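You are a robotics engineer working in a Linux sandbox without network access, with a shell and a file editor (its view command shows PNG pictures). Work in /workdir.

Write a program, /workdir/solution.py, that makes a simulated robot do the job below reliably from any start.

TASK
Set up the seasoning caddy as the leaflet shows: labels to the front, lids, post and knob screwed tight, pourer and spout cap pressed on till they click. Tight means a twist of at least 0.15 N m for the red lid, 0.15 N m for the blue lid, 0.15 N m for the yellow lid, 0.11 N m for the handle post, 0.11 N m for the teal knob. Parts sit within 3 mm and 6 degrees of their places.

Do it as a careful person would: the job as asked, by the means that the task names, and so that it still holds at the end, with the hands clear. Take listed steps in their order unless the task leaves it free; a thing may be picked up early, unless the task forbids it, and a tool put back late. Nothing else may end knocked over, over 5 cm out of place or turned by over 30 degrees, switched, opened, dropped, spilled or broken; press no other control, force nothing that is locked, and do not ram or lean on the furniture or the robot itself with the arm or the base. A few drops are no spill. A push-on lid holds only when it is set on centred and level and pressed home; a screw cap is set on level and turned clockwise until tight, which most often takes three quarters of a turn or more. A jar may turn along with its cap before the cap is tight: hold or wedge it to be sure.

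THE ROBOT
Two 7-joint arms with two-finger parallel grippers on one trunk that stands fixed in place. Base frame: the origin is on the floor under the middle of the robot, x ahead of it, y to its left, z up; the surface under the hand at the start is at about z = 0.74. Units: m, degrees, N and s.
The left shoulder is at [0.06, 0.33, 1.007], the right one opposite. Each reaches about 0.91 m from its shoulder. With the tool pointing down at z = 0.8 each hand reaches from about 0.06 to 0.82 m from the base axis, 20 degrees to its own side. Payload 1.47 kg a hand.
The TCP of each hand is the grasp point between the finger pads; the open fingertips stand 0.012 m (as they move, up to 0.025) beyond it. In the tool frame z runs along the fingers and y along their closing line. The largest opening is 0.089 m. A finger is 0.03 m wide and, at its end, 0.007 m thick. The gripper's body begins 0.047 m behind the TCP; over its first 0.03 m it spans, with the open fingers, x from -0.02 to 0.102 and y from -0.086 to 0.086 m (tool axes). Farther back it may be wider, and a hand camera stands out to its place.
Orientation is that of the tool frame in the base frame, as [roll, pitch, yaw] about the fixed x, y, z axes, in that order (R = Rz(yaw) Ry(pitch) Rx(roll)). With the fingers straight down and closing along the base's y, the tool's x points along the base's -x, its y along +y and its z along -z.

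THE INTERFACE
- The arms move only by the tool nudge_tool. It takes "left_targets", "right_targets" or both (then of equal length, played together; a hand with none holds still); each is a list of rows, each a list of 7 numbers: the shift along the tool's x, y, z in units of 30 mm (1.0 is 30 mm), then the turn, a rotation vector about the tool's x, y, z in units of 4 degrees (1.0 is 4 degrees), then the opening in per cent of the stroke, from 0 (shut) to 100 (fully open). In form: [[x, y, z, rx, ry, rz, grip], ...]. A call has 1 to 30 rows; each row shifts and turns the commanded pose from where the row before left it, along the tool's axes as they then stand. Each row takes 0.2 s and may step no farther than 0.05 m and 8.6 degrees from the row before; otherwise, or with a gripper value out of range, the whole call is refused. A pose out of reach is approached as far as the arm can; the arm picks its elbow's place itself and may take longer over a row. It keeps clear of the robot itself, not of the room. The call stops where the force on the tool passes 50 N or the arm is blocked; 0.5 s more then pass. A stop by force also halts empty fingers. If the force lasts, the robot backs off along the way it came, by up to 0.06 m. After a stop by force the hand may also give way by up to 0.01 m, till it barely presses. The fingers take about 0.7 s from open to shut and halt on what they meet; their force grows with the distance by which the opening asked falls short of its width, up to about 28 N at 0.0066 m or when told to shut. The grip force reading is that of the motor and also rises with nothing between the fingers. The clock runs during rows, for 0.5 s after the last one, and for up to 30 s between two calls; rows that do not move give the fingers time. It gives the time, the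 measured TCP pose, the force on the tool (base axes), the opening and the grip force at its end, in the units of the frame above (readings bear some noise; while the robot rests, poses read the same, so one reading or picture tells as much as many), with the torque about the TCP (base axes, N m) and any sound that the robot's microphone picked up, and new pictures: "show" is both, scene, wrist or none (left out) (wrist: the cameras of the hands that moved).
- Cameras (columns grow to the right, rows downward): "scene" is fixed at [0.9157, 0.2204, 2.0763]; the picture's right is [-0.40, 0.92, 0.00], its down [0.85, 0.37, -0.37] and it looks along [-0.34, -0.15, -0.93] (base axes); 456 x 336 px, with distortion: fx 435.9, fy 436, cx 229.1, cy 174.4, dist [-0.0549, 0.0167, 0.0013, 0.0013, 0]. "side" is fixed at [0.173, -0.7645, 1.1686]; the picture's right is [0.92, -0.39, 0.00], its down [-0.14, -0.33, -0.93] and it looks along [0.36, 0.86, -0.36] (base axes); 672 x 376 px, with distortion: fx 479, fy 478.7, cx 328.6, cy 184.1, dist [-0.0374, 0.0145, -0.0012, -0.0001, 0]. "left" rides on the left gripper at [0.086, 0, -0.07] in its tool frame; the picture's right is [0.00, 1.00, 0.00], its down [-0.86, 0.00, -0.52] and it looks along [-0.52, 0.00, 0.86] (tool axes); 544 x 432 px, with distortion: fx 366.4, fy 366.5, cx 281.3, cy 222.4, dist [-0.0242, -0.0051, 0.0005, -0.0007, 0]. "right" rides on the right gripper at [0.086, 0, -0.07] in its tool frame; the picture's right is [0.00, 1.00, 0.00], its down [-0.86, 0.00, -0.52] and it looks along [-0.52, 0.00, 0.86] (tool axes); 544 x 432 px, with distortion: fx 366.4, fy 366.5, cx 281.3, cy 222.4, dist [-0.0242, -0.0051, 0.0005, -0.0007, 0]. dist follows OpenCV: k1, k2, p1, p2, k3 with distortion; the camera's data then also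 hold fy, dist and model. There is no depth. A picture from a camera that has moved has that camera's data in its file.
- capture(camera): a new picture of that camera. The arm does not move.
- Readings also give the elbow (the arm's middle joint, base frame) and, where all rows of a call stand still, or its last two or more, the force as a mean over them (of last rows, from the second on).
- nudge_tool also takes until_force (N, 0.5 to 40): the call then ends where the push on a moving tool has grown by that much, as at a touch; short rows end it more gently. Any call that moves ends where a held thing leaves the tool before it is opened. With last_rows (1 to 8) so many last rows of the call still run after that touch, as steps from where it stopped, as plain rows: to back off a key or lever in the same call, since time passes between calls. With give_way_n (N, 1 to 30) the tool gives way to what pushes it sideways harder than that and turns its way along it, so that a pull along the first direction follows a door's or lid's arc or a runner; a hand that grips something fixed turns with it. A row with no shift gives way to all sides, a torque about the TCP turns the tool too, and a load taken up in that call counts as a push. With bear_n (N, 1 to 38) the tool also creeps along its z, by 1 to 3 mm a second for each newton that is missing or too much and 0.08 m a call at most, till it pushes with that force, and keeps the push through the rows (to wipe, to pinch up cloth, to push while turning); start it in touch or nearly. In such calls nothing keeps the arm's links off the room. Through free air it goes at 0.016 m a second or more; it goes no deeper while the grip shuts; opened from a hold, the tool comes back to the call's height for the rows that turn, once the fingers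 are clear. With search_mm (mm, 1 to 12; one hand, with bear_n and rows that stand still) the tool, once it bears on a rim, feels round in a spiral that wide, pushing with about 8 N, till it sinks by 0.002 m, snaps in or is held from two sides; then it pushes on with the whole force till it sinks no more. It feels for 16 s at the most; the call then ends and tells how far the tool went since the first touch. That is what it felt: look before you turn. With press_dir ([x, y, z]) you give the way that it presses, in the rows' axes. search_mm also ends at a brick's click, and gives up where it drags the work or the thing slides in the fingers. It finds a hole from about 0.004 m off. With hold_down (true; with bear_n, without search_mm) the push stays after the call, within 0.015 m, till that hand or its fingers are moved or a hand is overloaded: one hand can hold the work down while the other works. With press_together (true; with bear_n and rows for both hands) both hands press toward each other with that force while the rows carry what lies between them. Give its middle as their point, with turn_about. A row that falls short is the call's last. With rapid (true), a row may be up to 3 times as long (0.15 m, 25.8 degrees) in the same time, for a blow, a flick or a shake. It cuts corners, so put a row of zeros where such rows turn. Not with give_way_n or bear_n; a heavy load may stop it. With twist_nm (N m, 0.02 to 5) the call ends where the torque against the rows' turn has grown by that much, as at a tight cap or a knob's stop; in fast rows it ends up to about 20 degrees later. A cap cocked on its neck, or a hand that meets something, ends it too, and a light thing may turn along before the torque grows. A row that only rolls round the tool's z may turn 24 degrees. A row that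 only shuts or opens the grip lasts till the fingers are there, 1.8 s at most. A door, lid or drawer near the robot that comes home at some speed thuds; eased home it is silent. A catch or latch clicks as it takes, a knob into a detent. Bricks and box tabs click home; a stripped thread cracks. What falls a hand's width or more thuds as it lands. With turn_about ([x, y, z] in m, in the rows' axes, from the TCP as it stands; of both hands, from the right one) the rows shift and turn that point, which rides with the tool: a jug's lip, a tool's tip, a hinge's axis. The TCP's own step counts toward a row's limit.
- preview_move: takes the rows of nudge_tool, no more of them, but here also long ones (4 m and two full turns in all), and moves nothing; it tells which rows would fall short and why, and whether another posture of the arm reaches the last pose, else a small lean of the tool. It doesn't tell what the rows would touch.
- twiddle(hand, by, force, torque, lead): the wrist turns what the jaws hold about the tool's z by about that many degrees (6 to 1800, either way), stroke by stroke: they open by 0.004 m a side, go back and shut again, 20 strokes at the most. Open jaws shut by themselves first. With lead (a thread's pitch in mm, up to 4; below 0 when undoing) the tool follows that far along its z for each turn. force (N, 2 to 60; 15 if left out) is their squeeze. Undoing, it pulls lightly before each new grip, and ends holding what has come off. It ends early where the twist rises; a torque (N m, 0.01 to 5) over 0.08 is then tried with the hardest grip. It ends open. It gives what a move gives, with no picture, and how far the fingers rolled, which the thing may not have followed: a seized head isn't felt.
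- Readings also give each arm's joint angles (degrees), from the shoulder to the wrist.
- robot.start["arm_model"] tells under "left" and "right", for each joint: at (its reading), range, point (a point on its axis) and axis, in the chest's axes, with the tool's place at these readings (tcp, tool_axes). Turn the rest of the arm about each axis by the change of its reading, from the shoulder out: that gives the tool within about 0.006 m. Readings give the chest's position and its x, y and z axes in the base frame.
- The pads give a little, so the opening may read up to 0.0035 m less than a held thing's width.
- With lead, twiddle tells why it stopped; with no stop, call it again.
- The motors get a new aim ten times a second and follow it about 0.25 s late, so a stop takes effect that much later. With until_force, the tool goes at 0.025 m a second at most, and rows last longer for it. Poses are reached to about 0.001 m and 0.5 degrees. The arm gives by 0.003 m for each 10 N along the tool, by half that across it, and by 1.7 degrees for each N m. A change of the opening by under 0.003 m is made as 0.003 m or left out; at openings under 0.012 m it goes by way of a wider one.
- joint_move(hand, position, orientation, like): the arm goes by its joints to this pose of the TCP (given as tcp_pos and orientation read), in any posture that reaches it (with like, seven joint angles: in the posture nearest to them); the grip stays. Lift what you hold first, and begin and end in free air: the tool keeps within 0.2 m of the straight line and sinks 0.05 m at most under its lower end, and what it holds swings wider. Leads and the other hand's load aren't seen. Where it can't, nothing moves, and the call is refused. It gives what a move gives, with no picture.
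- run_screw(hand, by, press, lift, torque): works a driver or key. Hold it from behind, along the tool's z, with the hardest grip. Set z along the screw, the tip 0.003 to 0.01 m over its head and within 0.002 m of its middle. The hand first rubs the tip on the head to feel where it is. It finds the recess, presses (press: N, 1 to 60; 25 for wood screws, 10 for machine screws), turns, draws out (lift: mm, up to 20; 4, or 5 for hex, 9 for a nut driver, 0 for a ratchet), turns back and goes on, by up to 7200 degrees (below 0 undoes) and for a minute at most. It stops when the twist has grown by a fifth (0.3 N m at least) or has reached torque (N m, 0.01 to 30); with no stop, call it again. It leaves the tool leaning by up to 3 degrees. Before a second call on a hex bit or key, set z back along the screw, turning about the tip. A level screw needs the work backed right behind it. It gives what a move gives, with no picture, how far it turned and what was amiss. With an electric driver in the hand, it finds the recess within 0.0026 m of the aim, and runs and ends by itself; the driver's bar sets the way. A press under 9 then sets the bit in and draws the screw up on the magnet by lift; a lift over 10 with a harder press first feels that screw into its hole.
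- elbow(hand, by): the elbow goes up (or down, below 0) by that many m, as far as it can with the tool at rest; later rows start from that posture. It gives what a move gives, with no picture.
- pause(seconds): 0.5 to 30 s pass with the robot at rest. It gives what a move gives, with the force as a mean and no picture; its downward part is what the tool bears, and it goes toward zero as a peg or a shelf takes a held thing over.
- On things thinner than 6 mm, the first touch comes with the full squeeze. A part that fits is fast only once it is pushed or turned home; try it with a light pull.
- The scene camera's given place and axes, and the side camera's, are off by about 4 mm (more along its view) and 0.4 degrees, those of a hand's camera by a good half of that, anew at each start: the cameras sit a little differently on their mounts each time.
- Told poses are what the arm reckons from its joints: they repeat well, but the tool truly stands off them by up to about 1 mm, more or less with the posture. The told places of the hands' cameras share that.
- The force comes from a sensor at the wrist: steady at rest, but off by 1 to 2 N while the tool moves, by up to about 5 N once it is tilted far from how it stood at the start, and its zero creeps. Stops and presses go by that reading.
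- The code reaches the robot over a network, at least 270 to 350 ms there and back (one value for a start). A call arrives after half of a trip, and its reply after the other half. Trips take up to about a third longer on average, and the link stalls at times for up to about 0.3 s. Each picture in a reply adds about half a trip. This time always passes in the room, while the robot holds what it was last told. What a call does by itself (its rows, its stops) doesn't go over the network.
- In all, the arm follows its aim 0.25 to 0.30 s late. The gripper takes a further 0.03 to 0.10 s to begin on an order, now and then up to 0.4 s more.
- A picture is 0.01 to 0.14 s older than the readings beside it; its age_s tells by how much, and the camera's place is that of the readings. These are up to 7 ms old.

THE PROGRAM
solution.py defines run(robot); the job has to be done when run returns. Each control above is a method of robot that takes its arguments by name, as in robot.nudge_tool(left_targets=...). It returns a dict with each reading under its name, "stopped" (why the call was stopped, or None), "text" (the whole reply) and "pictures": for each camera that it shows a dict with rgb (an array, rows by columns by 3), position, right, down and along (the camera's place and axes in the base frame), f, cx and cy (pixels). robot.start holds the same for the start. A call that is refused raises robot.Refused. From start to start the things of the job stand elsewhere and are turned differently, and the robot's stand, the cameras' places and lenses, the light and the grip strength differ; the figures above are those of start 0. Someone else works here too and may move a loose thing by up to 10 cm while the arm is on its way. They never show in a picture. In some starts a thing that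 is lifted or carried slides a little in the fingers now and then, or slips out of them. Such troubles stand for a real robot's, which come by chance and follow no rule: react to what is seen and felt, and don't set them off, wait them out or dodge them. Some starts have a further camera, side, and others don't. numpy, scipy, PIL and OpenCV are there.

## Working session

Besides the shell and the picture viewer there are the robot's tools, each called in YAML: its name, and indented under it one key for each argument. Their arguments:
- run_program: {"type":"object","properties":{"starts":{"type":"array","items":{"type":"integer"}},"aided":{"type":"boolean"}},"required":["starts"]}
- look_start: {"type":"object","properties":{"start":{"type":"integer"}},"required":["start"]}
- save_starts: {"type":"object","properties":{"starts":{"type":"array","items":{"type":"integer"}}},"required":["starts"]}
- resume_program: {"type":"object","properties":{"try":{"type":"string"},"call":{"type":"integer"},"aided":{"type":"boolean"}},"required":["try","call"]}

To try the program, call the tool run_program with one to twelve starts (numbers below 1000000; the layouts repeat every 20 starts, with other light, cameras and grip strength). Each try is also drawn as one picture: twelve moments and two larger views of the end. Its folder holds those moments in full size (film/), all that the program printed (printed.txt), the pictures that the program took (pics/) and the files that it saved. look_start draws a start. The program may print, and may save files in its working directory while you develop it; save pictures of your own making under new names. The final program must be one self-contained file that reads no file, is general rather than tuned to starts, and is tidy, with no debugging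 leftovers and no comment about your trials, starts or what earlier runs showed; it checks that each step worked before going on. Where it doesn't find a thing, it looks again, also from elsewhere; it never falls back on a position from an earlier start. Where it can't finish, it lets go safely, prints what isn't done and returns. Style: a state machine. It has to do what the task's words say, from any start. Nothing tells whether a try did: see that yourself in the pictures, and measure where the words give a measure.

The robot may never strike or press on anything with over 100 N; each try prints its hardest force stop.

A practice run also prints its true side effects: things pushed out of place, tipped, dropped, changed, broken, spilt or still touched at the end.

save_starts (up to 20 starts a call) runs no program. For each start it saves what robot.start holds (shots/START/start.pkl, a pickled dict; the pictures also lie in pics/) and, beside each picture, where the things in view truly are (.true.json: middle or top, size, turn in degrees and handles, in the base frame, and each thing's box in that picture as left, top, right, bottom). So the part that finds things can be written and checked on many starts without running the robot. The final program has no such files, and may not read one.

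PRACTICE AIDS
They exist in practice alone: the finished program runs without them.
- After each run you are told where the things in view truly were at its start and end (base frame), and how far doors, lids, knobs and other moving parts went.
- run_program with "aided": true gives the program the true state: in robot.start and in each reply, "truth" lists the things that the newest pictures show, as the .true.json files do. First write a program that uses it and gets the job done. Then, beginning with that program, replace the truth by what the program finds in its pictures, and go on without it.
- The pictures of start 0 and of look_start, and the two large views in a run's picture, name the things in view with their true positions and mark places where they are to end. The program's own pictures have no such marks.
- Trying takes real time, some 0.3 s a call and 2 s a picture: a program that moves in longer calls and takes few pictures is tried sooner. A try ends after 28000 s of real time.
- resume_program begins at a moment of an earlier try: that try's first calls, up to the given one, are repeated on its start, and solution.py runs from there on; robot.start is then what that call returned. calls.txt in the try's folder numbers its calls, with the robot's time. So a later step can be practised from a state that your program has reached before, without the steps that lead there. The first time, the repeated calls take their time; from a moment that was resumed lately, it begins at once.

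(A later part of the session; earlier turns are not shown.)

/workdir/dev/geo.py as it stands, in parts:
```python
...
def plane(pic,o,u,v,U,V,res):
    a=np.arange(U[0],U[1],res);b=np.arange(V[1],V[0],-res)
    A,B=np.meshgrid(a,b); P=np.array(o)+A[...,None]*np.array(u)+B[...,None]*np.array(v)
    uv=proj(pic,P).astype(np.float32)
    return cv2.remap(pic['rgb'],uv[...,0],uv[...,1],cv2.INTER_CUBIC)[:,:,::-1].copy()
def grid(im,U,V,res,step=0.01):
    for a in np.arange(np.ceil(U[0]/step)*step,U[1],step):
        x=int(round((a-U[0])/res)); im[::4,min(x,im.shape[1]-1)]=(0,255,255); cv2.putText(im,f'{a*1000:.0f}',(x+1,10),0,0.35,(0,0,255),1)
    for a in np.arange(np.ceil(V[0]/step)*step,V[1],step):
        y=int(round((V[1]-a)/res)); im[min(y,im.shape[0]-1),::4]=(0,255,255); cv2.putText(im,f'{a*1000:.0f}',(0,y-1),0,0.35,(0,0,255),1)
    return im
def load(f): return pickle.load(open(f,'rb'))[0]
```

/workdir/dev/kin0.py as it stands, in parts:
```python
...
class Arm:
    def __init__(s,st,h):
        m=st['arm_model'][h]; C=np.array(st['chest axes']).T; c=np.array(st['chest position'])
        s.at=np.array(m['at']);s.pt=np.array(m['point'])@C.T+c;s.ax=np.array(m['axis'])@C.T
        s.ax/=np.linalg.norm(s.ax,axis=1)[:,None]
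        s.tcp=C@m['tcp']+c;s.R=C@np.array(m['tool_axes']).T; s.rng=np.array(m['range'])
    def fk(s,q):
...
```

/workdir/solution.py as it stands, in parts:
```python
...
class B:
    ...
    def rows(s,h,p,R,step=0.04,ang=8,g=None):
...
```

View /tmp/a.png

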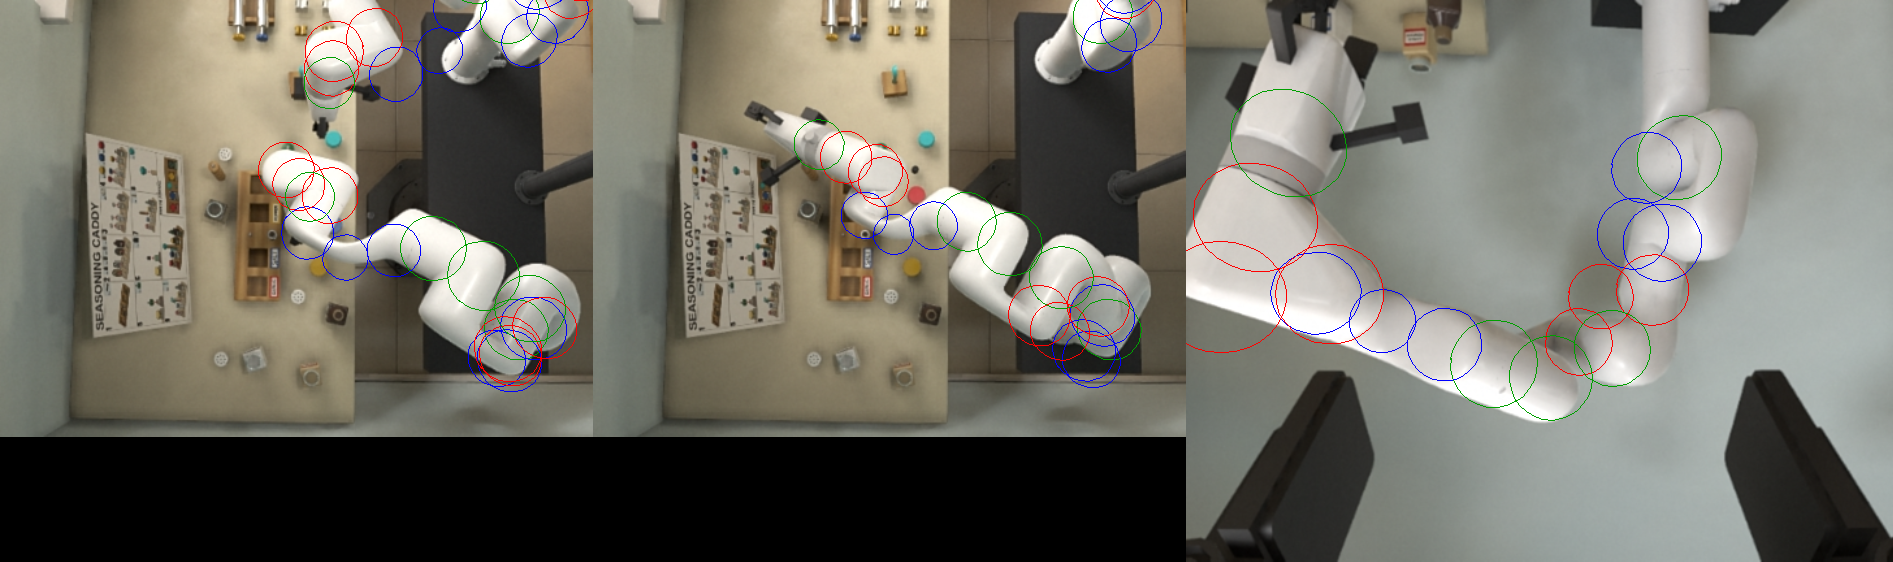

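View /tmp/b.png

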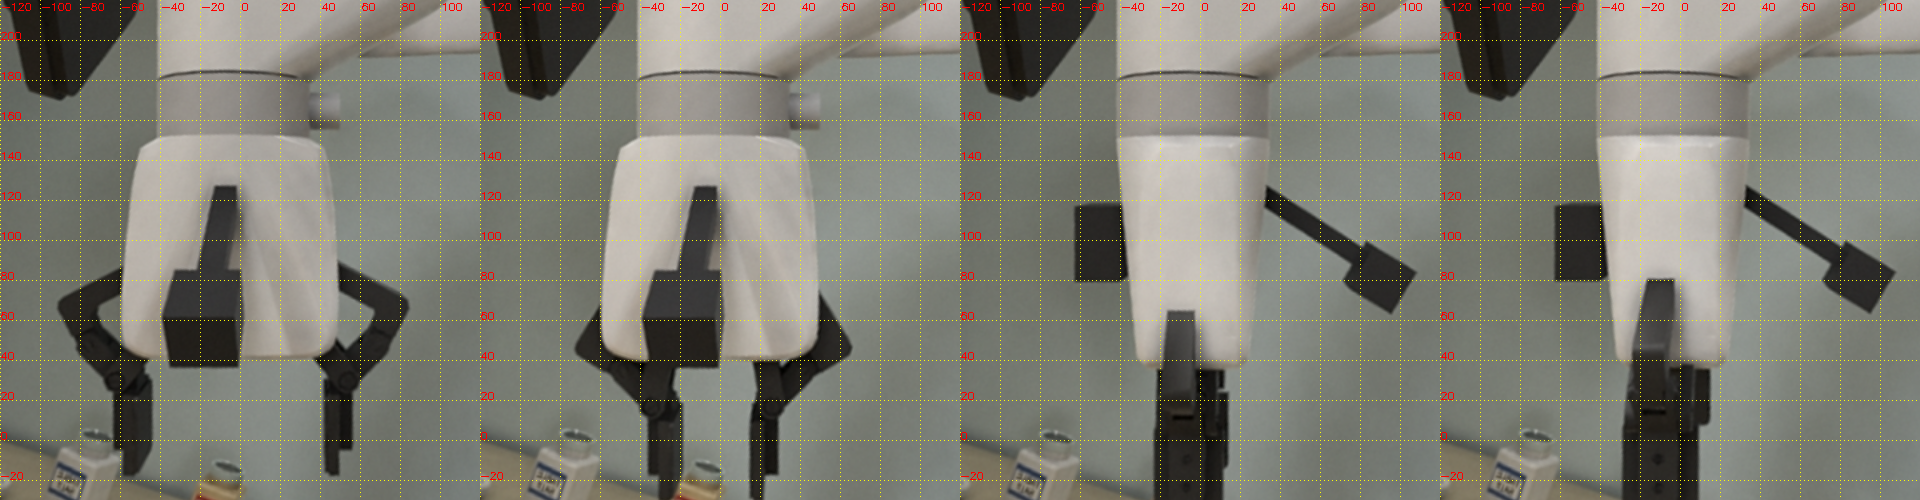

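```bash
cd /workdir/dev
cat > p1_kin.py <<'E'
"""Sets up the seasoning caddy as its leaflet shows."""
import math

import cv2
import numpy as np
from scipy.spatial.transform import Rotation

UP = np.array([0.0, 0.0, 1.0])
HANDS = ("left", "right")


def unit(v):
    v = np.asarray(v, float)
    return v / np.maximum(np.linalg.norm(v, axis=-1, keepdims=True), 1e-12)


def dot(a, b):
    return np.sum(a * b, axis=-1)


def wrap(degrees, period=360.0):
    return (degrees + period / 2) % period - period / 2


def heading(degrees):
    a = np.radians(degrees)
    return np.stack([np.cos(a), np.sin(a), 0 * a], -1)


def turn(axis, degrees):
    """Rotation matrices about unit axes."""
    vec = np.asarray(axis, float) * np.radians(np.asarray(degrees, float))[..., None]
    return Rotation.from_rotvec(vec.reshape(-1, 3)).as_matrix().reshape(vec.shape[:-1] + (3, 3))


def rotvec(R):
    return Rotation.from_matrix(R).as_rotvec()


def angle_about(axis, a, b):
    return np.degrees(np.arctan2(dot(np.cross(a, b), axis), dot(a, b)))


def pointing_down(yaw, pitch=0.0, roll=0.0):
    """Tool axes with the camera toward `yaw`; pitch leans the hand back from the camera, roll sideways."""
    return turn(UP, yaw) @ turn([0, 1, 0], -np.asarray(pitch)) @ turn([1, 0, 0], 180.0 + np.asarray(roll))


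class Arm:
    """Kinematics of one arm, from the model that the robot tells."""

    SQUARE = np.array([0.0, 0.0, 0.0, 90.0, 0.0, 90.0, 0.0])
    # Link, place from the shoulder in the square posture, radius.
    BALLS = np.array([
        (2, 0, -.07, 0, .055), (2, 0, -.07, .11, .055), (2, 0, 0, .13, .055), (3, 0, 0, .21, .05),
        (3, .0525, 0, .293, .052), (4, .0525, .07, .293, .048), (4, .13, .07, .37, .048),
        (4, .13, 0, .37, .048), (4, .21, 0, .37, .046), (5, .27, .03, .37, .035), (5, .33, .07, .37, .03),
        (5, .395, .065, .37, .043), (6, .395, 0, .37, .045), (6, .471, 0, .39, .043), (6, .471, 0, .33, .04)])

    def __init__(self, start, hand):
        model = start["arm_model"][hand]
        chest, origin = np.array(start["chest axes"]).T, np.array(start["chest position"])
        self.limits = np.array(model["range"], float)
        self.at = np.array(model["at"], float)
        self.points = np.array(model["point"]) @ chest.T + origin
        self.axes = unit(np.array(model["axis"]) @ chest.T)
        self.tcp = chest @ model["tcp"] + origin
        self.tool = Rotation.from_matrix(chest @ np.array(model["tool_axes"]).T).as_matrix()
        self.tcp, self.tool, self.points, self.axes = (a[0] for a in self.forward(self.SQUARE[None]))
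        self.at = self.SQUARE
        self.shoulder = self.points[0]

    def links(self, q):
        """How each link has moved from the reference posture: rotations and shifts."""
        steps = turn(self.axes, q - self.at)
        R, t = np.broadcast_to(np.eye(3), (len(q), 3, 3)), np.zeros((len(q), 3))
        Rs, ts = [], []
        for i in range(7):
            t = t + np.einsum("nij,nj->ni", R, self.points[i] - steps[:, i] @ self.points[i])
            R = R @ steps[:, i]
            Rs.append(R)
            ts.append(t)
        return np.stack(Rs, 1), np.stack(ts, 1)

    def forward(self, q):
        R, t = self.links(q)
        return (R[:, 6] @ self.tcp + t[:, 6], R[:, 6] @ self.tool,
                np.einsum("nkij,kj->nki", R, self.points) + t, np.einsum("nkij,kj->nki", R, self.axes))

    def balls(self, q):
        R, t = self.links(q)
        link = self.BALLS[:, 0].astype(int) - 1
        return np.einsum("nkij,kj->nki", R[:, link], self.shoulder + self.BALLS[:, 1:4]) + t[:, link]

    def postures(self, p, R):
        """The elbow-up joint angles that give a tool pose, and how far each leans from upright."""
        upper, fore = self.points[3] - self.shoulder, self.points[4] - self.points[3]
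        flange = self.tcp - self.points[4]
        l1, l2 = np.linalg.norm(upper), np.linalg.norm(fore)
        a = R[:, 2]
        spin = np.radians(np.arange(0.0, 360.0, 3.0))[:, None]
        e = np.tile(np.cos(spin) * R[:, 0] + np.sin(spin) * R[:, 1], (2, 1))
        branch = np.repeat([1.0, -1.0], len(spin))
        d = p + flange[2] * a - flange[0] * e - self.shoulder
        far = np.linalg.norm(d, axis=1)
        d = unit(d)
        at_wrist = np.arccos(np.clip((l2 ** 2 + far ** 2 - l1 ** 2) / (2 * l2 * far), -1, 1))
        at_shoulder = np.arccos(np.clip((l1 ** 2 + far ** 2 - l2 ** 2) / (2 * l1 * far), -1, 1))
        ratio = np.cos(at_wrist + math.atan2(fore[2], fore[0])) / np.hypot(dot(e, d), d @ a)
        theta = (np.arctan2(d @ a, dot(e, d)) + branch * np.arccos(np.clip(ratio, -1, 1)))[:, None]
        forearm = np.cos(theta) * e + np.sin(theta) * a
        side = unit(np.cross(d, forearm))
        above = np.cross(d, side)
        rise = (at_shoulder + math.atan2(upper[0], upper[2]))[:, None]
        arm = np.cos(rise) * d + np.sin(rise) * above
        wrist = np.cross(e, a)
        lean = angle_about(d, unit(UP - d * d[:, 2:]), above)
        keep = (np.abs(ratio) < 1) & (far < l1 + l2 - 0.004) & (np.abs(lean) < 75)
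        signs = np.sign(dot(self.axes, np.array([UP, [0, 1, 0], UP, [0, 1, 0], [1, 0, 0], [0, 1, 0], UP])))
        out = []
        for way in (1.0, -1.0):
            hinge = way * unit(np.cross(UP, arm))
            q = np.stack([angle_about(UP, np.array([0, 1.0, 0]), hinge), angle_about(hinge, UP, arm),
                          angle_about(arm, hinge, side), angle_about(side, arm, forearm) - 90,
                          angle_about(forearm, side, wrist), angle_about(wrist, forearm, e),
                          angle_about(-a, e * np.sign(self.tool[0, 0]), R[:, 0])], 1)
            out.append(wrap(self.SQUARE + q * signs))
        q, lean, keep = np.vstack(out), np.tile(lean, 2), np.tile(keep, 2)
        keep &= self.room(q).min(axis=1) > 2
        return q[keep], lean[keep]

    def room(self, q):
        """Degrees left to each joint's nearer limit."""
        return np.minimum(q - self.limits[:, 0], self.limits[:, 1] - q)

    def follow(self, q, poses):
        """The joint angles on the way through tool poses, the joints moving as little as they can."""
        q, way = np.array(q, float), []
        for p, R in poses:
            for _ in range(6):
                at, axes_now, points, axes = (v[0] for v in self.forward(q[None]))
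                miss = np.r_[p - at, 0.3 * rotvec(R @ axes_now.T)]
                if np.linalg.norm(miss) < 3e-4:
                    break
                J = np.vstack([np.cross(axes, at - points).T, 0.3 * axes.T])
                q = q + np.degrees(J.T @ np.linalg.solve(J @ J.T + 2e-5 * np.eye(6), miss))
            if np.linalg.norm(miss) > 1e-3:
                return None
            way.append(q)
        return np.array(way)
E
python3 -c "
from p1_kin import *
import pickle,time
np.set_printoptions(precision=4,suppress=True,linewidth=150)
s=pickle.load(open('../shots/0/start.pkl','rb'))
for h in HANDS:
    A=Arm(s,h); print(A.tcp-A.shoulder,A.tool.round(2).tolist(),A.axes.round(2).tolist())
    for R in (pointing_down(20),pointing_down(100,30,10),pointing_down(180,-90)):
        p=np.array([0.5,0.05,0.85]);t=time.time();q,l=A.postures(p,R);t=time.time()-t
        pp,RR,_,_=A.forward(q);print(len(q),np.abs(pp-p).max(),np.abs(RR-R).max(),t,q[np.argmin(abs(l))].round(0),np.sort(l)[::6].round(0))
A=Arm(s,'left')
for q in ([83.8,-6.1,-88.7,123,-7,60.9,-175.7],[-54.4,16.5,71,124.3,-25.3,32.8,-174.2],[76.7,-4.6,-80.8,124.3,-6.5,60.3,-175.4],[2.8, 23.6, 5.7, 97.9, -2.8, 58.8, -170.5]):
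    print((A.balls(np.array([q]))[0,:,1]+A.BALLS[:,4]).round(3))
"; cd ..; python3 -c "
import sys;sys.path.insert(0,'dev')
from geo import *
pic=load('runs/003_start0/pepper.pkl');U=(-.55,-.35);V=(.4,.7)
cv2.imwrite('/tmp/a.png',grid(plane(pic,[0,0,.74],[0,-1,0],[1,0,0],U,V,.0006),U,V,.0006,.02))"
```

```text
[0.471  0.0002 0.1237] [[1.0, 0.0, 0.0], [0.0, -1.0, 0.0], [0.0, -0.0, -1.0]] [[0.0, 0.0, -1.0], [-0.0, 1.0, 0.0], [0.0, -0.0, -1.0], [-0.0, 1.0, -0.0], [-1.0, -0.0, -0.0], [-0.0, 1.0, 0.0], [-0.0, -0.0, 1.0]]
96 0.0002107151315808714 0.00045164175738238166 0.0013325214385986328 [ 37.  18.  -5. 114.   2.  48.  51.] [-71. -54. -41. -31. -25. -19. -11.  -5.   7.  11.  19.  25.  31.  41.  48.  61.]
38 0.00016187434922072808 0.0005123796397934477 0.0010669231414794922 [ 37.  42.   2.  77. -12.  91. 144.] [-71. -26.  -7.  16.  33.  51.  73.]
64 0.00012077400394765181 0.00032971838658057246 0.0009777545928955078 [  59.   27.   -4.  140. -124.   81.   -9.] [-64. -54. -43. -26. -10.  13.  24.  33.  48.  59.  70.]
[0.471  0.0003 0.1237] [[1.0, 0.0, -0.0], [0.0, -1.0, 0.0], [-0.0, -0.0, -1.0]] [[0.0, 0.0, 1.0], [-0.0, 1.0, 0.0], [0.0, -0.0, 1.0], [-0.0, 1.0, 0.0], [1.0, 0.0, -0.0], [-0.0, 1.0, -0.0], [-0.0, 0.0, -1.0]]
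45 0.0004611691072924501 0.0005109437911003933 0.0010213851928710938 [40. 28.  0. 99. -0. 53. 21.] [-66. -40. -24. -11.   0.  12.  30.  56.]
46 0.00041684284280225914 0.0005455504413646728 0.001003265380859375 [ 30.  29.   0. 101.  39.  56. -96.] [-46. -19.   0.  14.  31.  41.  53.  67.]
42 0.00033068736387963094 0.0006137992211806287 0.0010056495666503906 [ 64.  63.  -0. 103.  65. -84. 168.] [-74. -68. -11.   7.  15.  34.  52.]
[0.377 0.389 0.399 0.402 0.417 0.483 0.494 0.425 0.424 0.444 0.48  0.489 0.426 0.425 0.422]
[0.344 0.37  0.415 0.429 0.434 0.495 0.468 0.403 0.371 0.363 0.369 0.354 0.3   0.261 0.252]
[0.369 0.378 0.395 0.396 0.409 0.474 0.484 0.414 0.413 0.433 0.469 0.478 0.415 0.414 0.411]
[0.315 0.313 0.382 0.376 0.369 0.434 0.42  0.351 0.338 0.348 0.374 0.373 0.311 0.296 0.293]
```

View /tmp/a.png

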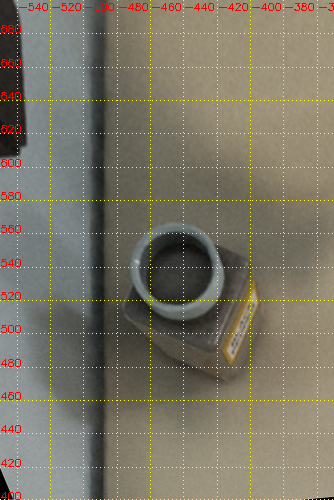

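```bash
cd /workdir
cat > dev/ex.py <<'E'
import pickle
np.set_printoptions(precision=4,suppress=True,linewidth=160)
class X:
    def __init__(s,robot):
        s.r=robot;s.st=robot.start
        s.A={h:Arm(pickle.load(open('/workdir/shots/0/start.pkl','rb')) if 'arm_model' not in robot.start else robot.start,h) for h in HANDS}
        s.g={h:100.*min(1,s.st[h+'_opening']/.0889) for h in HANDS};s.T={}
        s.upd(robot.start)
    def upd(s,r):
        seen={}
        for t in r.get('truth') or []: seen.setdefault(t['name'],[]).append(t)
        s.T.update(seen)
    def t(s,n,near=None):
        L=[v for k,v in s.T.items() if n in k][0]
        t=L[0] if near is None else min(L,key=lambda t:np.linalg.norm(np.array(t['centre'][:2])-near[:2]))
        return np.array(t['centre']),t['yaw'],t
    def see(s,*names,cam='scene',near=None,save=None):
        r=s.r.capture(camera=cam);s.upd(r)
        if save: cv2.imwrite(save+'.png',r['pictures'][cam]['rgb'][:,:,::-1]);pickle.dump((r['pictures'][cam],r.get('truth')),open(save+'.pkl','wb'))
        for n in names:
            t=s.t(n,near)[2];print('   T',n,t['centre'],t['yaw'],t['tilt'],t['foot_top_z'],{k:v for k,v in t.items() if k not in('name','centre','yaw','tilt','foot_top_z','size','box')} or '')
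    def pose(s,h): return np.array(s.st[h+'_tcp_pos']),Rotation.from_euler('xyz',s.st[h+'_orientation'],degrees=True).as_matrix()
    def rep(s,h,tag):
        st=s.st;p,R=s.pose(h)
        extra=[l for l in st['text'].split('\n') if not l.startswith(('left_','right_','time','chest','left joints','right joints'))]
        print(tag,'t',st['time'],p,'yaw %.1f'%math.degrees(math.atan2(R[1,0],R[0,0])),'F',st[h+'_ft_force'],'M',st[h+'_moment'],'w',st[h+'_opening'],st[h+'_grasp_force'],extra or '')
    def go(s,h,p,R):
        q,l=s.A[h].postures(np.array(p,float),R);q0=np.array(s.st[h+'_joint angles'])
        q=q[np.argmin(abs(l)+0.1*abs(q-q0)[:,[0,2]].sum(1))]
        s.st=s.r.joint_move(hand=h,position=[float(v) for v in p],orientation=Rotation.from_matrix(R).as_euler('xyz',degrees=True).tolist(),like=q.tolist())
        if s.st['stopped']: s.rep(h,'go')
    def lin(s,h,p,R=None,step=.02,ang=8,tag=None,**k):
        p0,R0=s.pose(h);R=R0 if R is None else R;rv=rotvec(R0.T@R);p=np.array(p,float)
        n=min(30,max(1,math.ceil(np.linalg.norm(p-p0)/step),math.ceil(np.degrees(np.linalg.norm(rv))/ang)));rows=[]
        for i in range(n):
            rows.append([*((R0@Rotation.from_rotvec(rv*i/n).as_matrix()).T@(p-p0)/n/.03).tolist(),*(np.degrees(rv)/n/4).tolist(),s.g[h]])
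        s.st=s.r.nudge_tool(**{h+'_targets':rows},**k)
        if tag or s.st['stopped']: s.rep(h,tag or 'lin')
    def dz(s,h,d,**k): s.lin(h,s.pose(h)[0]+d*UP,**k)
    def still(s,h,n=2,tag='still',**k):
        s.st=s.r.nudge_tool(**{h+'_targets':[[0,0,0,0,0,0,s.g[h]]]*n},**k);s.rep(h,tag)
    def spin(s,h,deg,n,dz=0,tag='spin',**k):
        s.st=s.r.nudge_tool(**{h+'_targets':[[0,0,dz/n/.03,0,0,deg/n/4,s.g[h]]]*n},**k);s.rep(h,tag)
    def grip(s,h,w,tag=None):
        s.g[h]=min(100.,w/.0889*100);s.st=s.r.nudge_tool(**{h+'_targets':[[0,0,0,0,0,0,s.g[h]]]})
        if tag: s.rep(h,tag)
    def tw(s,h,**k):
        s.st=s.r.twiddle(hand=h,**k);s.rep(h,'twiddle');s.g[h]=s.st[h+'_opening']/.0889*100
    def cad(s,x,y,z):
        c,a,_=s.t('caddy');return np.array([c[0],c[1],z])+x*heading(a)+y*heading(a+90)
    def pick(s,h,c,yaw,z,w,hi=.95):
        s.grip(h,w);s.go(h,[c[0],c[1],hi],pointing_down(yaw));s.lin(h,[c[0],c[1],z],pointing_down(yaw));s.grip(h,0,'gripped');s.lin(h,[c[0],c[1],hi],tag='lifted')
E
cat dev/p1_kin.py dev/ex.py > solution.py; cat >> solution.py <<'E'
def run(robot):
    x=X(robot);h='left';cy=x.t('caddy')[1]
    x.go('right',[.35,-.35,1.05],pointing_down(0))
    for n,px,off,z in[('garlic',-.125,0,.806),('salt',-.055,.002,.806),('pepper',.055,.004,.806),('oyster',.125,0,.815)]:
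        x.see();c,a,_=x.t(n);x.grip(h,.089)
        k=min(range(4),key=lambda k:abs(wrap(a+90*k))+abs(wrap(cy+90*k+30))+(0 if k%2==0 else 300))
        x.pick(h,c,a+90*k,z,.07,.97)
        d=x.cad(px,off,z+.045)
        x.go(h,[d[0],d[1],.97],pointing_down(cy+90*k));x.lin(h,d,pointing_down(cy+90*k))
        x.see(n,cam=h,save='hold_'+n)
        x.dz(h,-.05,until_force=5,step=.004,tag='down');x.see(n,cam=h)
        if x.pose(h)[0][2]>z+.02:
            x.still(h,3,'search',bear_n=10,search_mm=6);x.see(n,cam=h)
        x.grip(h,.065);x.dz(h,.12);x.see(n,'caddy',cam=h)
E
```

```text
(no output)
```

run_program:
  starts: [5]
  aided: true

```text
start 5: the program ran to its end; ended at 118 s after 63 calls; force stops 0; side effects: none; picture: runs/005_start5/film.png
truly, at the start (base frame, m): bamboo caddy base middle [0.586, 0.134, 0.769], turned -90.0 degrees; garlic shaker middle [0.454, 0.466, 0.783], turned 11.0 degrees; sifter top middle [0.672, 0.436, 0.748], turned -85.0 degrees; salt shaker middle [0.587, 0.432, 0.783], turned 20.0 degrees; sifter top middle [0.487, 0.283, 0.748], turned -134.0 degrees; pepper shaker middle [0.688, 0.079, 0.783], turned 161.0 degrees; sifter top middle [0.676, -0.069, 0.748], turned -27.0 degrees; oyster sauce cruet middle [0.396, 0.321, 0.796], turned 77.0 degrees; teal spice spoon middle [0.488, -0.255, 0.802], turned -82.0 degrees; red lid middle [0.428, 0.031, 0.752], turned -63.0 degrees; blue lid middle [0.403, 0.104, 0.752], turned -107.0 degrees; yellow lid middle [0.438, 0.209, 0.752], turned -125.0 degrees; green pourer middle [0.519, -0.085, 0.759], turned -52.0 degrees; black spout cap middle [0.432, -0.034, 0.751], turned -106.0 degrees; handle post middle [0.687, -0.015, 0.811], turned -88.0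 degrees; teal knob middle [0.405, -0.109, 0.757], turned -13.0 degrees
truly, at the end (base frame, m): bamboo caddy base middle [0.586, 0.134, 0.769], turned -90.0 degrees; garlic shaker middle [0.586, 0.259, 0.793], turned -90.0 degrees; sifter top middle [0.672, 0.436, 0.748], turned -85.0 degrees; salt shaker middle [0.587, 0.189, 0.793], turned -90.0 degrees; sifter top middle [0.487, 0.283, 0.748], turned -134.0 degrees; pepper shaker middle [0.587, 0.08, 0.793], turned -90.0 degrees; sifter top middle [0.676, -0.069, 0.748], turned -27.0 degrees; oyster sauce cruet middle [0.586, 0.01, 0.806], turned -90.0 degrees; teal spice spoon middle [0.488, -0.255, 0.802], turned -82.0 degrees; red lid middle [0.428, 0.031, 0.752], turned -63.0 degrees; blue lid middle [0.403, 0.104, 0.752], turned -107.0 degrees; yellow lid middle [0.438, 0.209, 0.752], turned -125.0 degrees; green pourer middle [0.519, -0.085, 0.759], turned -52.0 degrees; black spout cap middle [0.432, -0.034, 0.751], turned -106.0 degrees; handle post middle [0.687, -0.015, 0.811], turned -88.0 degrees; teal knob middle [0.405, -0.109, 0.757], turned -13.0 degrees

   T caddy [0.586, 0.134, 0.769] -90.0 0 [0.74, 0.798] 
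gripped t 42.1 [0.5869 0.4318 0.8065] yaw 19.8 F [0.1, -0.3, 0.5] M [-0.1, 0.04, 0.0] w 0.0459 28.4 
lifted t 44.8 [0.5864 0.4327 0.9696] yaw 19.8 F [0.2, 0.2, -2.3] M [-0.02, 0.04, 0.01] w 0.0459 27.6 
   T salt [0.588, 0.189, 0.828] -90.0 0 [0.785, 0.871] 
down t 53.5 [0.5874 0.1889 0.8162] yaw -90.1 F [-0.1, 0.0, -1.8] M [0.0, -0.01, 0.01] w 0.0459 27.4 ["stopped in row 11 (left hand): the force on the tool changed by as much as was asked; the commanded pose now lies on the row's line, as far along as the tool got"]
   T salt [0.587, 0.189, 0.793] -90.0 0 [0.75, 0.836] 
   T salt [0.587, 0.189, 0.793] -90.0 0 [0.75, 0.836] 
   T caddy [0.586, 0.134, 0.769] -90.0 0 [0.74, 0.798] 
gripped t 68.8 [0.6879 0.0799 0.8064] yaw -18.9 F [0.3, -0.1, 0.1] M [0.0, 0.02, 0.01] w 0.0459 27.0 
lifted t 71.6 [0.6879 0.079  0.97  ] yaw -19.0 F [0.0, 0.0, -1.5] M [0.0, -0.01, 0.0] w 0.0459 27.5 
   T pepper [0.59, 0.08, 0.827] -90.0 0 [0.784, 0.87] 
down t 79.8 [0.5905 0.079  0.8362] yaw 90.3 F [0.2, 0.2, -1.6] M [-0.02, 0.04, 0.0] w 0.0459 27.4 ["stopped in row 6 (left hand): the force on the tool changed by as much as was asked; the commanded pose now lies on the row's line, as far along as the tool got"]
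   T pepper [0.591, 0.079, 0.813] -90.0 0 [0.77, 0.856] 
search t 86.4 [0.5868 0.0799 0.8162] yaw 89.8 F [-0.3, -0.4, 0.2] M [-0.06, -0.01, -0.01] w 0.0459 27.6 ['the left tool went since the first touch: [-0.0039, 0.0009, -0.0199]', 'stopped in row 3 (left hand): it sank and bears again, or is held from two sides; the commanded pose is now the measured one']
   T pepper [0.587, 0.08, 0.793] -90.0 0 [0.75, 0.836] 
   T pepper [0.587, 0.08, 0.793] -90.0 0 [0.75, 0.836] 
   T caddy [0.586, 0.134, 0.769] -90.0 0 [0.74, 0.798] 
gripped t 100.7 [0.3964 0.3207 0.8154] yaw 76.9 F [0.3, -0.2, 0.0] M [-0.01, -0.01, 0.0] w 0.0459 27.7 
lifted t 103.2 [0.3958 0.3205 0.9695] yaw 76.9 F [0.1, 0.2, -2.6] M [-0.03, 0.01, 0.0] w 0.0459 27.9 
   T oyster [0.586, 0.011, 0.84] -90.0 0 [0.784, 0.896] 
down t 112.8 [0.5859 0.0096 0.8254] yaw -90.3 F [0.3, -1.2, -1.8] M [-0.04, -0.06, -0.01] w 0.0459 27.8 ["stopped in row 12 (left hand): the force on the tool changed by as much as was asked; the commanded pose now lies on the row's line, as far along as the tool got"]
   T oyster [0.586, 0.01, 0.806] -90.0 0 [0.75, 0.862] 
   T oyster [0.586, 0.01, 0.806] -90.0 0 [0.75, 0.862] 
   T caddy [0.586, 0.134, 0.769] -90.0 0 [0.74, 0.798]
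```

```bash
cd /workdir; d=$(ls -d runs/* | tail -1); cat $d/printed.txt | head -24; tail -1 $d/calls.txt
```

```text
gripped t 15.4 [0.454  0.4659 0.8062] yaw 10.7 F [0.4, 0.1, -0.1] M [0.0, 0.01, 0.0] w 0.0459 28.2 
lifted t 18.1 [0.4548 0.4659 0.9706] yaw 10.6 F [0.0, 0.1, -2.0] M [-0.02, 0.01, 0.0] w 0.0459 27.6 
   T garlic [0.585, 0.259, 0.829] -90.0 0 [0.786, 0.872] 
down t 26.5 [0.586  0.2588 0.8162] yaw -90.3 F [1.5, 0.1, -2.2] M [0.0, -0.05, 0.03] w 0.0459 28.0 ["stopped in row 12 (left hand): the force on the tool changed by as much as was asked; the commanded pose now lies on the row's line, as far along as the tool got"]
   T garlic [0.586, 0.259, 0.793] -90.0 0 [0.75, 0.836] 
   T garlic [0.586, 0.259, 0.793] -90.0 0 [0.75, 0.836] 
   T caddy [0.586, 0.134, 0.769] -90.0 0 [0.74, 0.798] 
gripped t 42.1 [0.5869 0.4318 0.8065] yaw 19.8 F [0.1, -0.3, 0.5] M [-0.1, 0.04, 0.0] w 0.0459 28.4 
lifted t 44.8 [0.5864 0.4327 0.9696] yaw 19.8 F [0.2, 0.2, -2.3] M [-0.02, 0.04, 0.01] w 0.0459 27.6 
   T salt [0.588, 0.189, 0.828] -90.0 0 [0.785, 0.871] 
down t 53.5 [0.5874 0.1889 0.8162] yaw -90.1 F [-0.1, 0.0, -1.8] M [0.0, -0.01, 0.01] w 0.0459 27.4 ["stopped in row 11 (left hand): the force on the tool changed by as much as was asked; the commanded pose now lies on the row's line, as far along as the tool got"]
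   T salt [0.587, 0.189, 0.793] -90.0 0 [0.75, 0.836] 
   T salt [0.587, 0.189, 0.793] -90.0 0 [0.75, 0.836] 
   T caddy [0.586, 0.134, 0.769] -90.0 0 [0.74, 0.798] 
gripped t 68.8 [0.6879 0.0799 0.8064] yaw -18.9 F [0.3, -0.1, 0.1] M [0.0, 0.02, 0.01] w 0.0459 27.0 
lifted t 71.6 [0.6879 0.079  0.97  ] yaw -19.0 F [0.0, 0.0, -1.5] M [0.0, -0.01, 0.0] w 0.0459 27.5 
   T pepper [0.59, 0.08, 0.827] -90.0 0 [0.784, 0.87] 
down t 79.8 [0.5905 0.079  0.8362] yaw 90.3 F [0.2, 0.2, -1.6] M [-0.02, 0.04, 0.0] w 0.0459 27.4 ["stopped in row 6 (left hand): the force on the tool changed by as much as was asked; the commanded pose now lies on the row's line, as far along as the tool got"]
   T pepper [0.591, 0.079, 0.813] -90.0 0 [0.77, 0.856] 
search t 86.4 [0.5868 0.0799 0.8162] yaw 89.8 F [-0.3, -0.4, 0.2] M [-0.06, -0.01, -0.01] w 0.0459 27.6 ['the left tool went since the first touch: [-0.0039, 0.0009, -0.0199]', 'stopped in row 3 (left hand): it sank and bears again, or is held from two sides; the commanded pose is now the measured one']
   T pepper [0.587, 0.08, 0.793] -90.0 0 [0.75, 0.836] 
   T pepper [0.587, 0.08, 0.793] -90.0 0 [0.75, 0.836] 
   T caddy [0.586, 0.134, 0.769] -90.0 0 [0.74, 0.798] 
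gripped t 100.7 [0.3964 0.3207 0.8154] yaw 76.9 F [0.3, -0.2, 0.0] M [-0.01, -0.01, 0.0] w 0.0459 27.7 
63 117.2 s capture
```

```bash
cd /workdir
cat dev/p1_kin.py dev/ex.py > solution.py; cat >> solution.py <<'E'
CAM=np.array([[0,1,0],[-0.857,0,-0.516],[-0.516,0,0.857]])
def aim(x,h,cam,tg,flip=1):
    al=unit(np.array(tg)-cam);ri=flip*unit(np.cross(UP,al));dn=np.cross(al,ri)
    R=np.stack([ri,dn,al],1)@CAM;R=Rotation.from_matrix(R).as_matrix();x.go(h,cam-R@[0.086,0,-0.07],R)
def run(robot):
    x=X(robot);h='left';x.see()
    x.go('left',[.35,.3,1.05],pointing_down(-90))
    P=np.array([.42,.08,1.06])
    def show(n,w,z,yaw=0,near=None):
        c,a,_=x.t(n,near);x.pick(h,c,yaw,z,w,.98)
        x.go(h,P,pointing_down(-90));tg=P+(c[2]-z)*UP
        aim(x,'right',tg+[0,-.26,0],tg);aim(x,'right',tg+[0,-.17,0],tg);x.see(n,cam='right',near=P,save='side_'+n.split()[0])
        x.lin(h,P,pointing_down(-90,0,0)@turn([0,1,0],-55));x.see(cam='right',save='under_'+n.split()[0])
        x.lin(h,P,pointing_down(-90))
        aim(x,'right',tg+[0,-.36,0.05],tg)
        x.go(h,[c[0],c[1],.98],pointing_down(yaw));x.lin(h,[c[0],c[1],z+.0005],pointing_down(yaw));x.grip(h,w);x.dz(h,.98-z)
    show('sifter',.055,.776,0,np.array([.487,.283]))
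    show('red lid',.06,.772,90)
    show('pourer',.05,.769,90)
    show('black',.04,.775,90)
    show('knob',.06,.787,90)
    show('post',.05,.85,-90)
E
```

```text
(no output)
```

resume_program:
  try: "005_start5"
  call: 62
  aided: true

```text
start 5: the program crashed; ended at 223 s after 44 calls; force stops 0; side effects: caddy pourer is still touched; picture: runs/006_start5/film.png
truly, at the start (base frame, m): bamboo caddy base middle [0.586, 0.134, 0.769], turned -90.0 degrees; garlic shaker middle [0.454, 0.466, 0.783], turned 11.0 degrees; sifter top middle [0.672, 0.436, 0.748], turned -85.0 degrees; salt shaker middle [0.587, 0.432, 0.783], turned 20.0 degrees; sifter top middle [0.487, 0.283, 0.748], turned -134.0 degrees; pepper shaker middle [0.688, 0.079, 0.783], turned 161.0 degrees; sifter top middle [0.676, -0.069, 0.748], turned -27.0 degrees; oyster sauce cruet middle [0.396, 0.321, 0.796], turned 77.0 degrees; teal spice spoon middle [0.488, -0.255, 0.802], turned -82.0 degrees; red lid middle [0.428, 0.031, 0.752], turned -63.0 degrees; blue lid middle [0.403, 0.104, 0.752], turned -107.0 degrees; yellow lid middle [0.438, 0.209, 0.752], turned -125.0 degrees; green pourer middle [0.519, -0.085, 0.759], turned -52.0 degrees; black spout cap middle [0.432, -0.034, 0.751], turned -106.0 degrees; handle post middle [0.687, -0.015, 0.811], turned -88.0 degrees; teal knob middle [0.405, -0.109, 0.757], turned -13.0 degrees
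truly, at the end (base frame, m): bamboo caddy base middle [0.586, 0.134, 0.769], turned -90.0 degrees; garlic shaker middle [0.586, 0.259, 0.793], turned -90.0 degrees; sifter top middle [0.672, 0.436, 0.748], turned -85.0 degrees; salt shaker middle [0.587, 0.189, 0.793], turned -90.0 degrees; sifter top middle [0.487, 0.282, 0.748], turned -135.0 degrees; pepper shaker middle [0.587, 0.08, 0.793], turned -90.0 degrees; sifter top middle [0.676, -0.069, 0.748], turned -27.0 degrees; oyster sauce cruet middle [0.586, 0.01, 0.806], turned -90.0 degrees; teal spice spoon middle [0.488, -0.255, 0.802], turned -82.0 degrees; red lid middle [0.428, 0.032, 0.752], turned -63.0 degrees; blue lid middle [0.403, 0.104, 0.752], turned -107.0 degrees; yellow lid middle [0.438, 0.209, 0.752], turned -125.0 degrees; green pourer middle [0.42, 0.081, 1.05], turned 128.0 degrees; black spout cap middle [0.432, -0.034, 0.751], turned -106.0 degrees; handle post middle [0.687, -0.015, 0.811], turned -88.0 degrees; teal knob middle [0.405, -0.109, 0.757], turned -13.0 degrees
gripped t 128.4 [0.4879 0.2822 0.7764] yaw 0.2 F [-0.2, 0.0, 0.4] M [0.0, -0.01, 0.0] w 0.0343 28.3 
lifted t 131.6 [0.4866 0.2826 0.98  ] yaw 0.2 F [-0.1, 0.2, 0.2] M [-0.03, 0.0, 0.0] w 0.0343 27.6 
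   T sifter [0.42, 0.082, 1.032] 135.0 0 [1.023, 1.04] 
gripped t 166.2 [0.4293 0.0305 0.7722] yaw 90.2 F [-0.1, 0.0, 0.3] M [0.0, 0.0, 0.0] w 0.0439 27.3 
lifted t 169.3 [0.4286 0.0309 0.9797] yaw 90.3 F [-0.1, 0.0, -0.2] M [0.0, -0.02, 0.0] w 0.0439 28.3 
   T red lid [0.42, 0.08, 1.039] 117.0 1 [1.028, 1.051] 
gripped t 213.4 [ 0.5187 -0.0849  0.7689] yaw 90.0 F [-0.2, 0.2, 0.1] M [-0.03, -0.01, 0.0] w 0.0316 27.9 
lifted t 216.6 [ 0.5177 -0.0855  0.9805] yaw 90.0 F [0.0, 0.2, -0.3] M [-0.03, 0.02, 0.0] w 0.0316 28.1 
Traceback (most recent call last):
  File "solution.py", line 221, in run
    show('pourer',.05,.769,90)
    ~~~~^^^^^^^^^^^^^^^^^^^^^^
  File "solution.py", line 214, in show
    aim(x,'right',tg+[0,-.26,0],tg);aim(x,'right',tg+[0,-.17,0],tg);x.see(n,cam='right',near=P,save='side_'+n.split()[0])
                                    ~~~^^^^^^^^^^^^^^^^^^^^^^^^^^^^
  File "solution.py", line 206, in aim
    R=np.stack([ri,dn,al],1)@CAM;R=Rotation.from_matrix(R).as_matrix();x.go(h,cam-R@[0.086,0,-0.07],R)
                                                                       ~~~~^^^^^^^^^^^^^^^^^^^^^^^^^^^
  File "solution.py", line 180, in go
    s.st=s.r.joint_move(hand=h,position=[float(v) for v in p],orientation=Rotation.from_matrix(R).as_euler('xyz',degrees=True).tolist(),like=q.tolist())
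         ~~~~~~~~~~~~~~^^^^^^^^^^^^^^^^^^^^^^^^^^^^^^^^^^^^^^^^^^^^^^^^^^^^^^^^^^^^^^^^^^^^^^^^^^^^^^^^^^^^^^^^^^^^^^^^^^^^^^^^^^^^^^^^^^^^^^^^^^^^^^^^^
Refused: it found no way there; nothing moved
```

```bash
cd /workdir; python3 - <<'E'
t=open('solution.py').read()
t=t.replace("aim(x,'right',tg+[0,-.17,0],tg);","aim(x,'right',tg+[0,-.21,0],tg);").replace("    show('sifter',.055,.776,0,np.array([.487,.283]))\n    show('red lid',.06,.772,90)\n","")
t=t.replace("x.go(h,cam-R@[0.086,0,-0.07],R)","\n    try: x.go(h,cam-R@[0.086,0,-0.07],R)\n    except x.r.Refused: print('refused')").replace(".as_matrix();\n",".as_matrix()\n")
open('solution.py','w').write(t)
E
```

```text
(no output)
```

resume_program:
  try: "005_start5"
  call: 62
  aided: true

```text
start 5: the program crashed; ended at 252 s after 54 calls; force stops 0; side effects: none; picture: runs/007_start5/film.png
truly, at the start (base frame, m): bamboo caddy base middle [0.586, 0.134, 0.769], turned -90.0 degrees; garlic shaker middle [0.454, 0.466, 0.783], turned 11.0 degrees; sifter top middle [0.672, 0.436, 0.748], turned -85.0 degrees; salt shaker middle [0.587, 0.432, 0.783], turned 20.0 degrees; sifter top middle [0.487, 0.283, 0.748], turned -134.0 degrees; pepper shaker middle [0.688, 0.079, 0.783], turned 161.0 degrees; sifter top middle [0.676, -0.069, 0.748], turned -27.0 degrees; oyster sauce cruet middle [0.396, 0.321, 0.796], turned 77.0 degrees; teal spice spoon middle [0.488, -0.255, 0.802], turned -82.0 degrees; red lid middle [0.428, 0.031, 0.752], turned -63.0 degrees; blue lid middle [0.403, 0.104, 0.752], turned -107.0 degrees; yellow lid middle [0.438, 0.209, 0.752], turned -125.0 degrees; green pourer middle [0.519, -0.085, 0.759], turned -52.0 degrees; black spout cap middle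 [0.432, -0.034, 0.751], turned -106.0 degrees; handle post middle [0.687, -0.015, 0.811], turned -88.0 degrees; teal knob middle [0.405, -0.109, 0.757], turned -13.0 degrees
truly, at the end (base frame, m): bamboo caddy base middle [0.586, 0.134, 0.769], turned -90.0 degrees; garlic shaker middle [0.586, 0.259, 0.793], turned -90.0 degrees; sifter top middle [0.672, 0.436, 0.748], turned -85.0 degrees; salt shaker middle [0.587, 0.189, 0.793], turned -90.0 degrees; sifter top middle [0.487, 0.283, 0.748], turned -134.0 degrees; pepper shaker middle [0.587, 0.08, 0.793], turned -90.0 degrees; sifter top middle [0.676, -0.069, 0.748], turned -27.0 degrees; oyster sauce cruet middle [0.586, 0.01, 0.806], turned -90.0 degrees; teal spice spoon middle [0.488, -0.255, 0.802], turned -82.0 degrees; red lid middle [0.428, 0.031, 0.752], turned -63.0 degrees; blue lid middle [0.403, 0.104, 0.752], turned -107.0 degrees; yellow lid middle [0.438, 0.209, 0.752], turned -125.0 degrees; green pourer middle [0.519, -0.086, 0.759], turned -52.0 degrees; black spout cap middle [0.432, -0.035, 0.751], turned -107.0 degrees; handle post middle [0.687, -0.015, 0.811], turned -88.0 degrees; teal knob middle [0.405, -0.108, 0.757], turned -12.0 degrees
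gripped t 131.1 [ 0.5188 -0.084   0.769 ] yaw 89.9 F [-0.2, 0.0, 0.3] M [0.0, -0.03, 0.0] w 0.0316 27.9 
lifted t 134.2 [ 0.5198 -0.0855  0.9799] yaw 89.9 F [-0.2, 0.0, -0.2] M [0.0, -0.02, 0.01] w 0.0316 27.9 
   T pourer [0.42, 0.081, 1.05] 128.0 0 [1.031, 1.07] 
gripped t 172.8 [ 0.4326 -0.0338  0.7743] yaw 90.1 F [-0.1, 0.1, 0.5] M [-0.01, -0.01, 0.0] w 0.0177 27.9 
lifted t 175.8 [ 0.4308 -0.0338  0.9806] yaw 90.1 F [-0.1, -0.1, 0.2] M [0.02, 0.0, 0.0] w 0.0177 28.1 
   T black [0.42, 0.081, 1.037] 73.0 1 [1.026, 1.048] 
gripped t 215.9 [ 0.4054 -0.1092  0.7871] yaw 89.9 F [-0.3, 0.1, 0.0] M [-0.02, -0.02, 0.0] w 0.0422 27.8 
lifted t 218.8 [ 0.4044 -0.1087  0.9796] yaw 89.9 F [-0.2, 0.0, -0.4] M [0.0, -0.03, 0.01] w 0.0422 27.8 
   T knob [0.42, 0.08, 1.03] 168.0 1 [1.013, 1.047] 
Traceback (most recent call last):
  File "solution.py", line 224, in run
    show('post',.05,.85,-90)
    ~~~~^^^^^^^^^^^^^^^^^^^^
  File "solution.py", line 214, in show
    c,a,_=x.t(n,near);x.pick(h,c,yaw,z,w,.98)
                      ~~~~~~^^^^^^^^^^^^^^^^^
  File "solution.py", line 202, in pick
    s.grip(h,w);s.go(h,[c[0],c[1],hi],pointing_down(yaw));s.lin(h,[c[0],c[1],z],pointing_down(yaw));s.grip(h,0,'gripped');s.lin(h,[c[0],c[1],hi],tag='lifted')
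                ~~~~^^^^^^^^^^^^^^^^^^^^^^^^^^^^^^^^^^^^^
  File "solution.py", line 179, in go
    q=q[np.argmin(abs(l)+0.1*abs(q-q0)[:,[0,2]].sum(1))]
        ~~~~~~~~~^^^^^^^^^^^^^^^^^^^^^^^^^^^^^^^^^^^^^^
ValueError: attempt to get argmin of an empty sequence
```

```bash
cd /workdir/dev; python3 -c "
from geo import *
import glob
ims=[];un=[]
for f in sorted(glob.glob('../runs/00[67]_start5/side_*.pkl')):
    pic,T=pickle.load(open(f,'rb'));n=f.split('_')[-1][:-4]
    t=min([t for t in T if n in t['name']],key=lambda t:-t['centre'][2]);c=np.array(t['centre']);
    if n=='post': c[2]=t['foot_top_z'][1]-.025
    else: c[2]=t['foot_top_z'][0]
    U=(-.03,.03);V=(-.01,.045)
    ims.append(grid(plane(pic,c,[1,0,0],[0,0,1],U,V,.0002),U,V,.0002,.005))
    pic,T=pickle.load(open(f.replace('side','under'),'rb'));im=pic['rgb'][::-1,::-1,::-1]
    un.append(cv2.resize(im[120:330,160:390],(300,275)) if n!='post' else cv2.resize(im,(300,275)))
cv2.imwrite('/tmp/a.png',np.vstack([np.hstack(ims),np.hstack([cv2.resize(u,ims[0].shape[1::-1]) for u in un])]))
"
```

```text
(no output)
```

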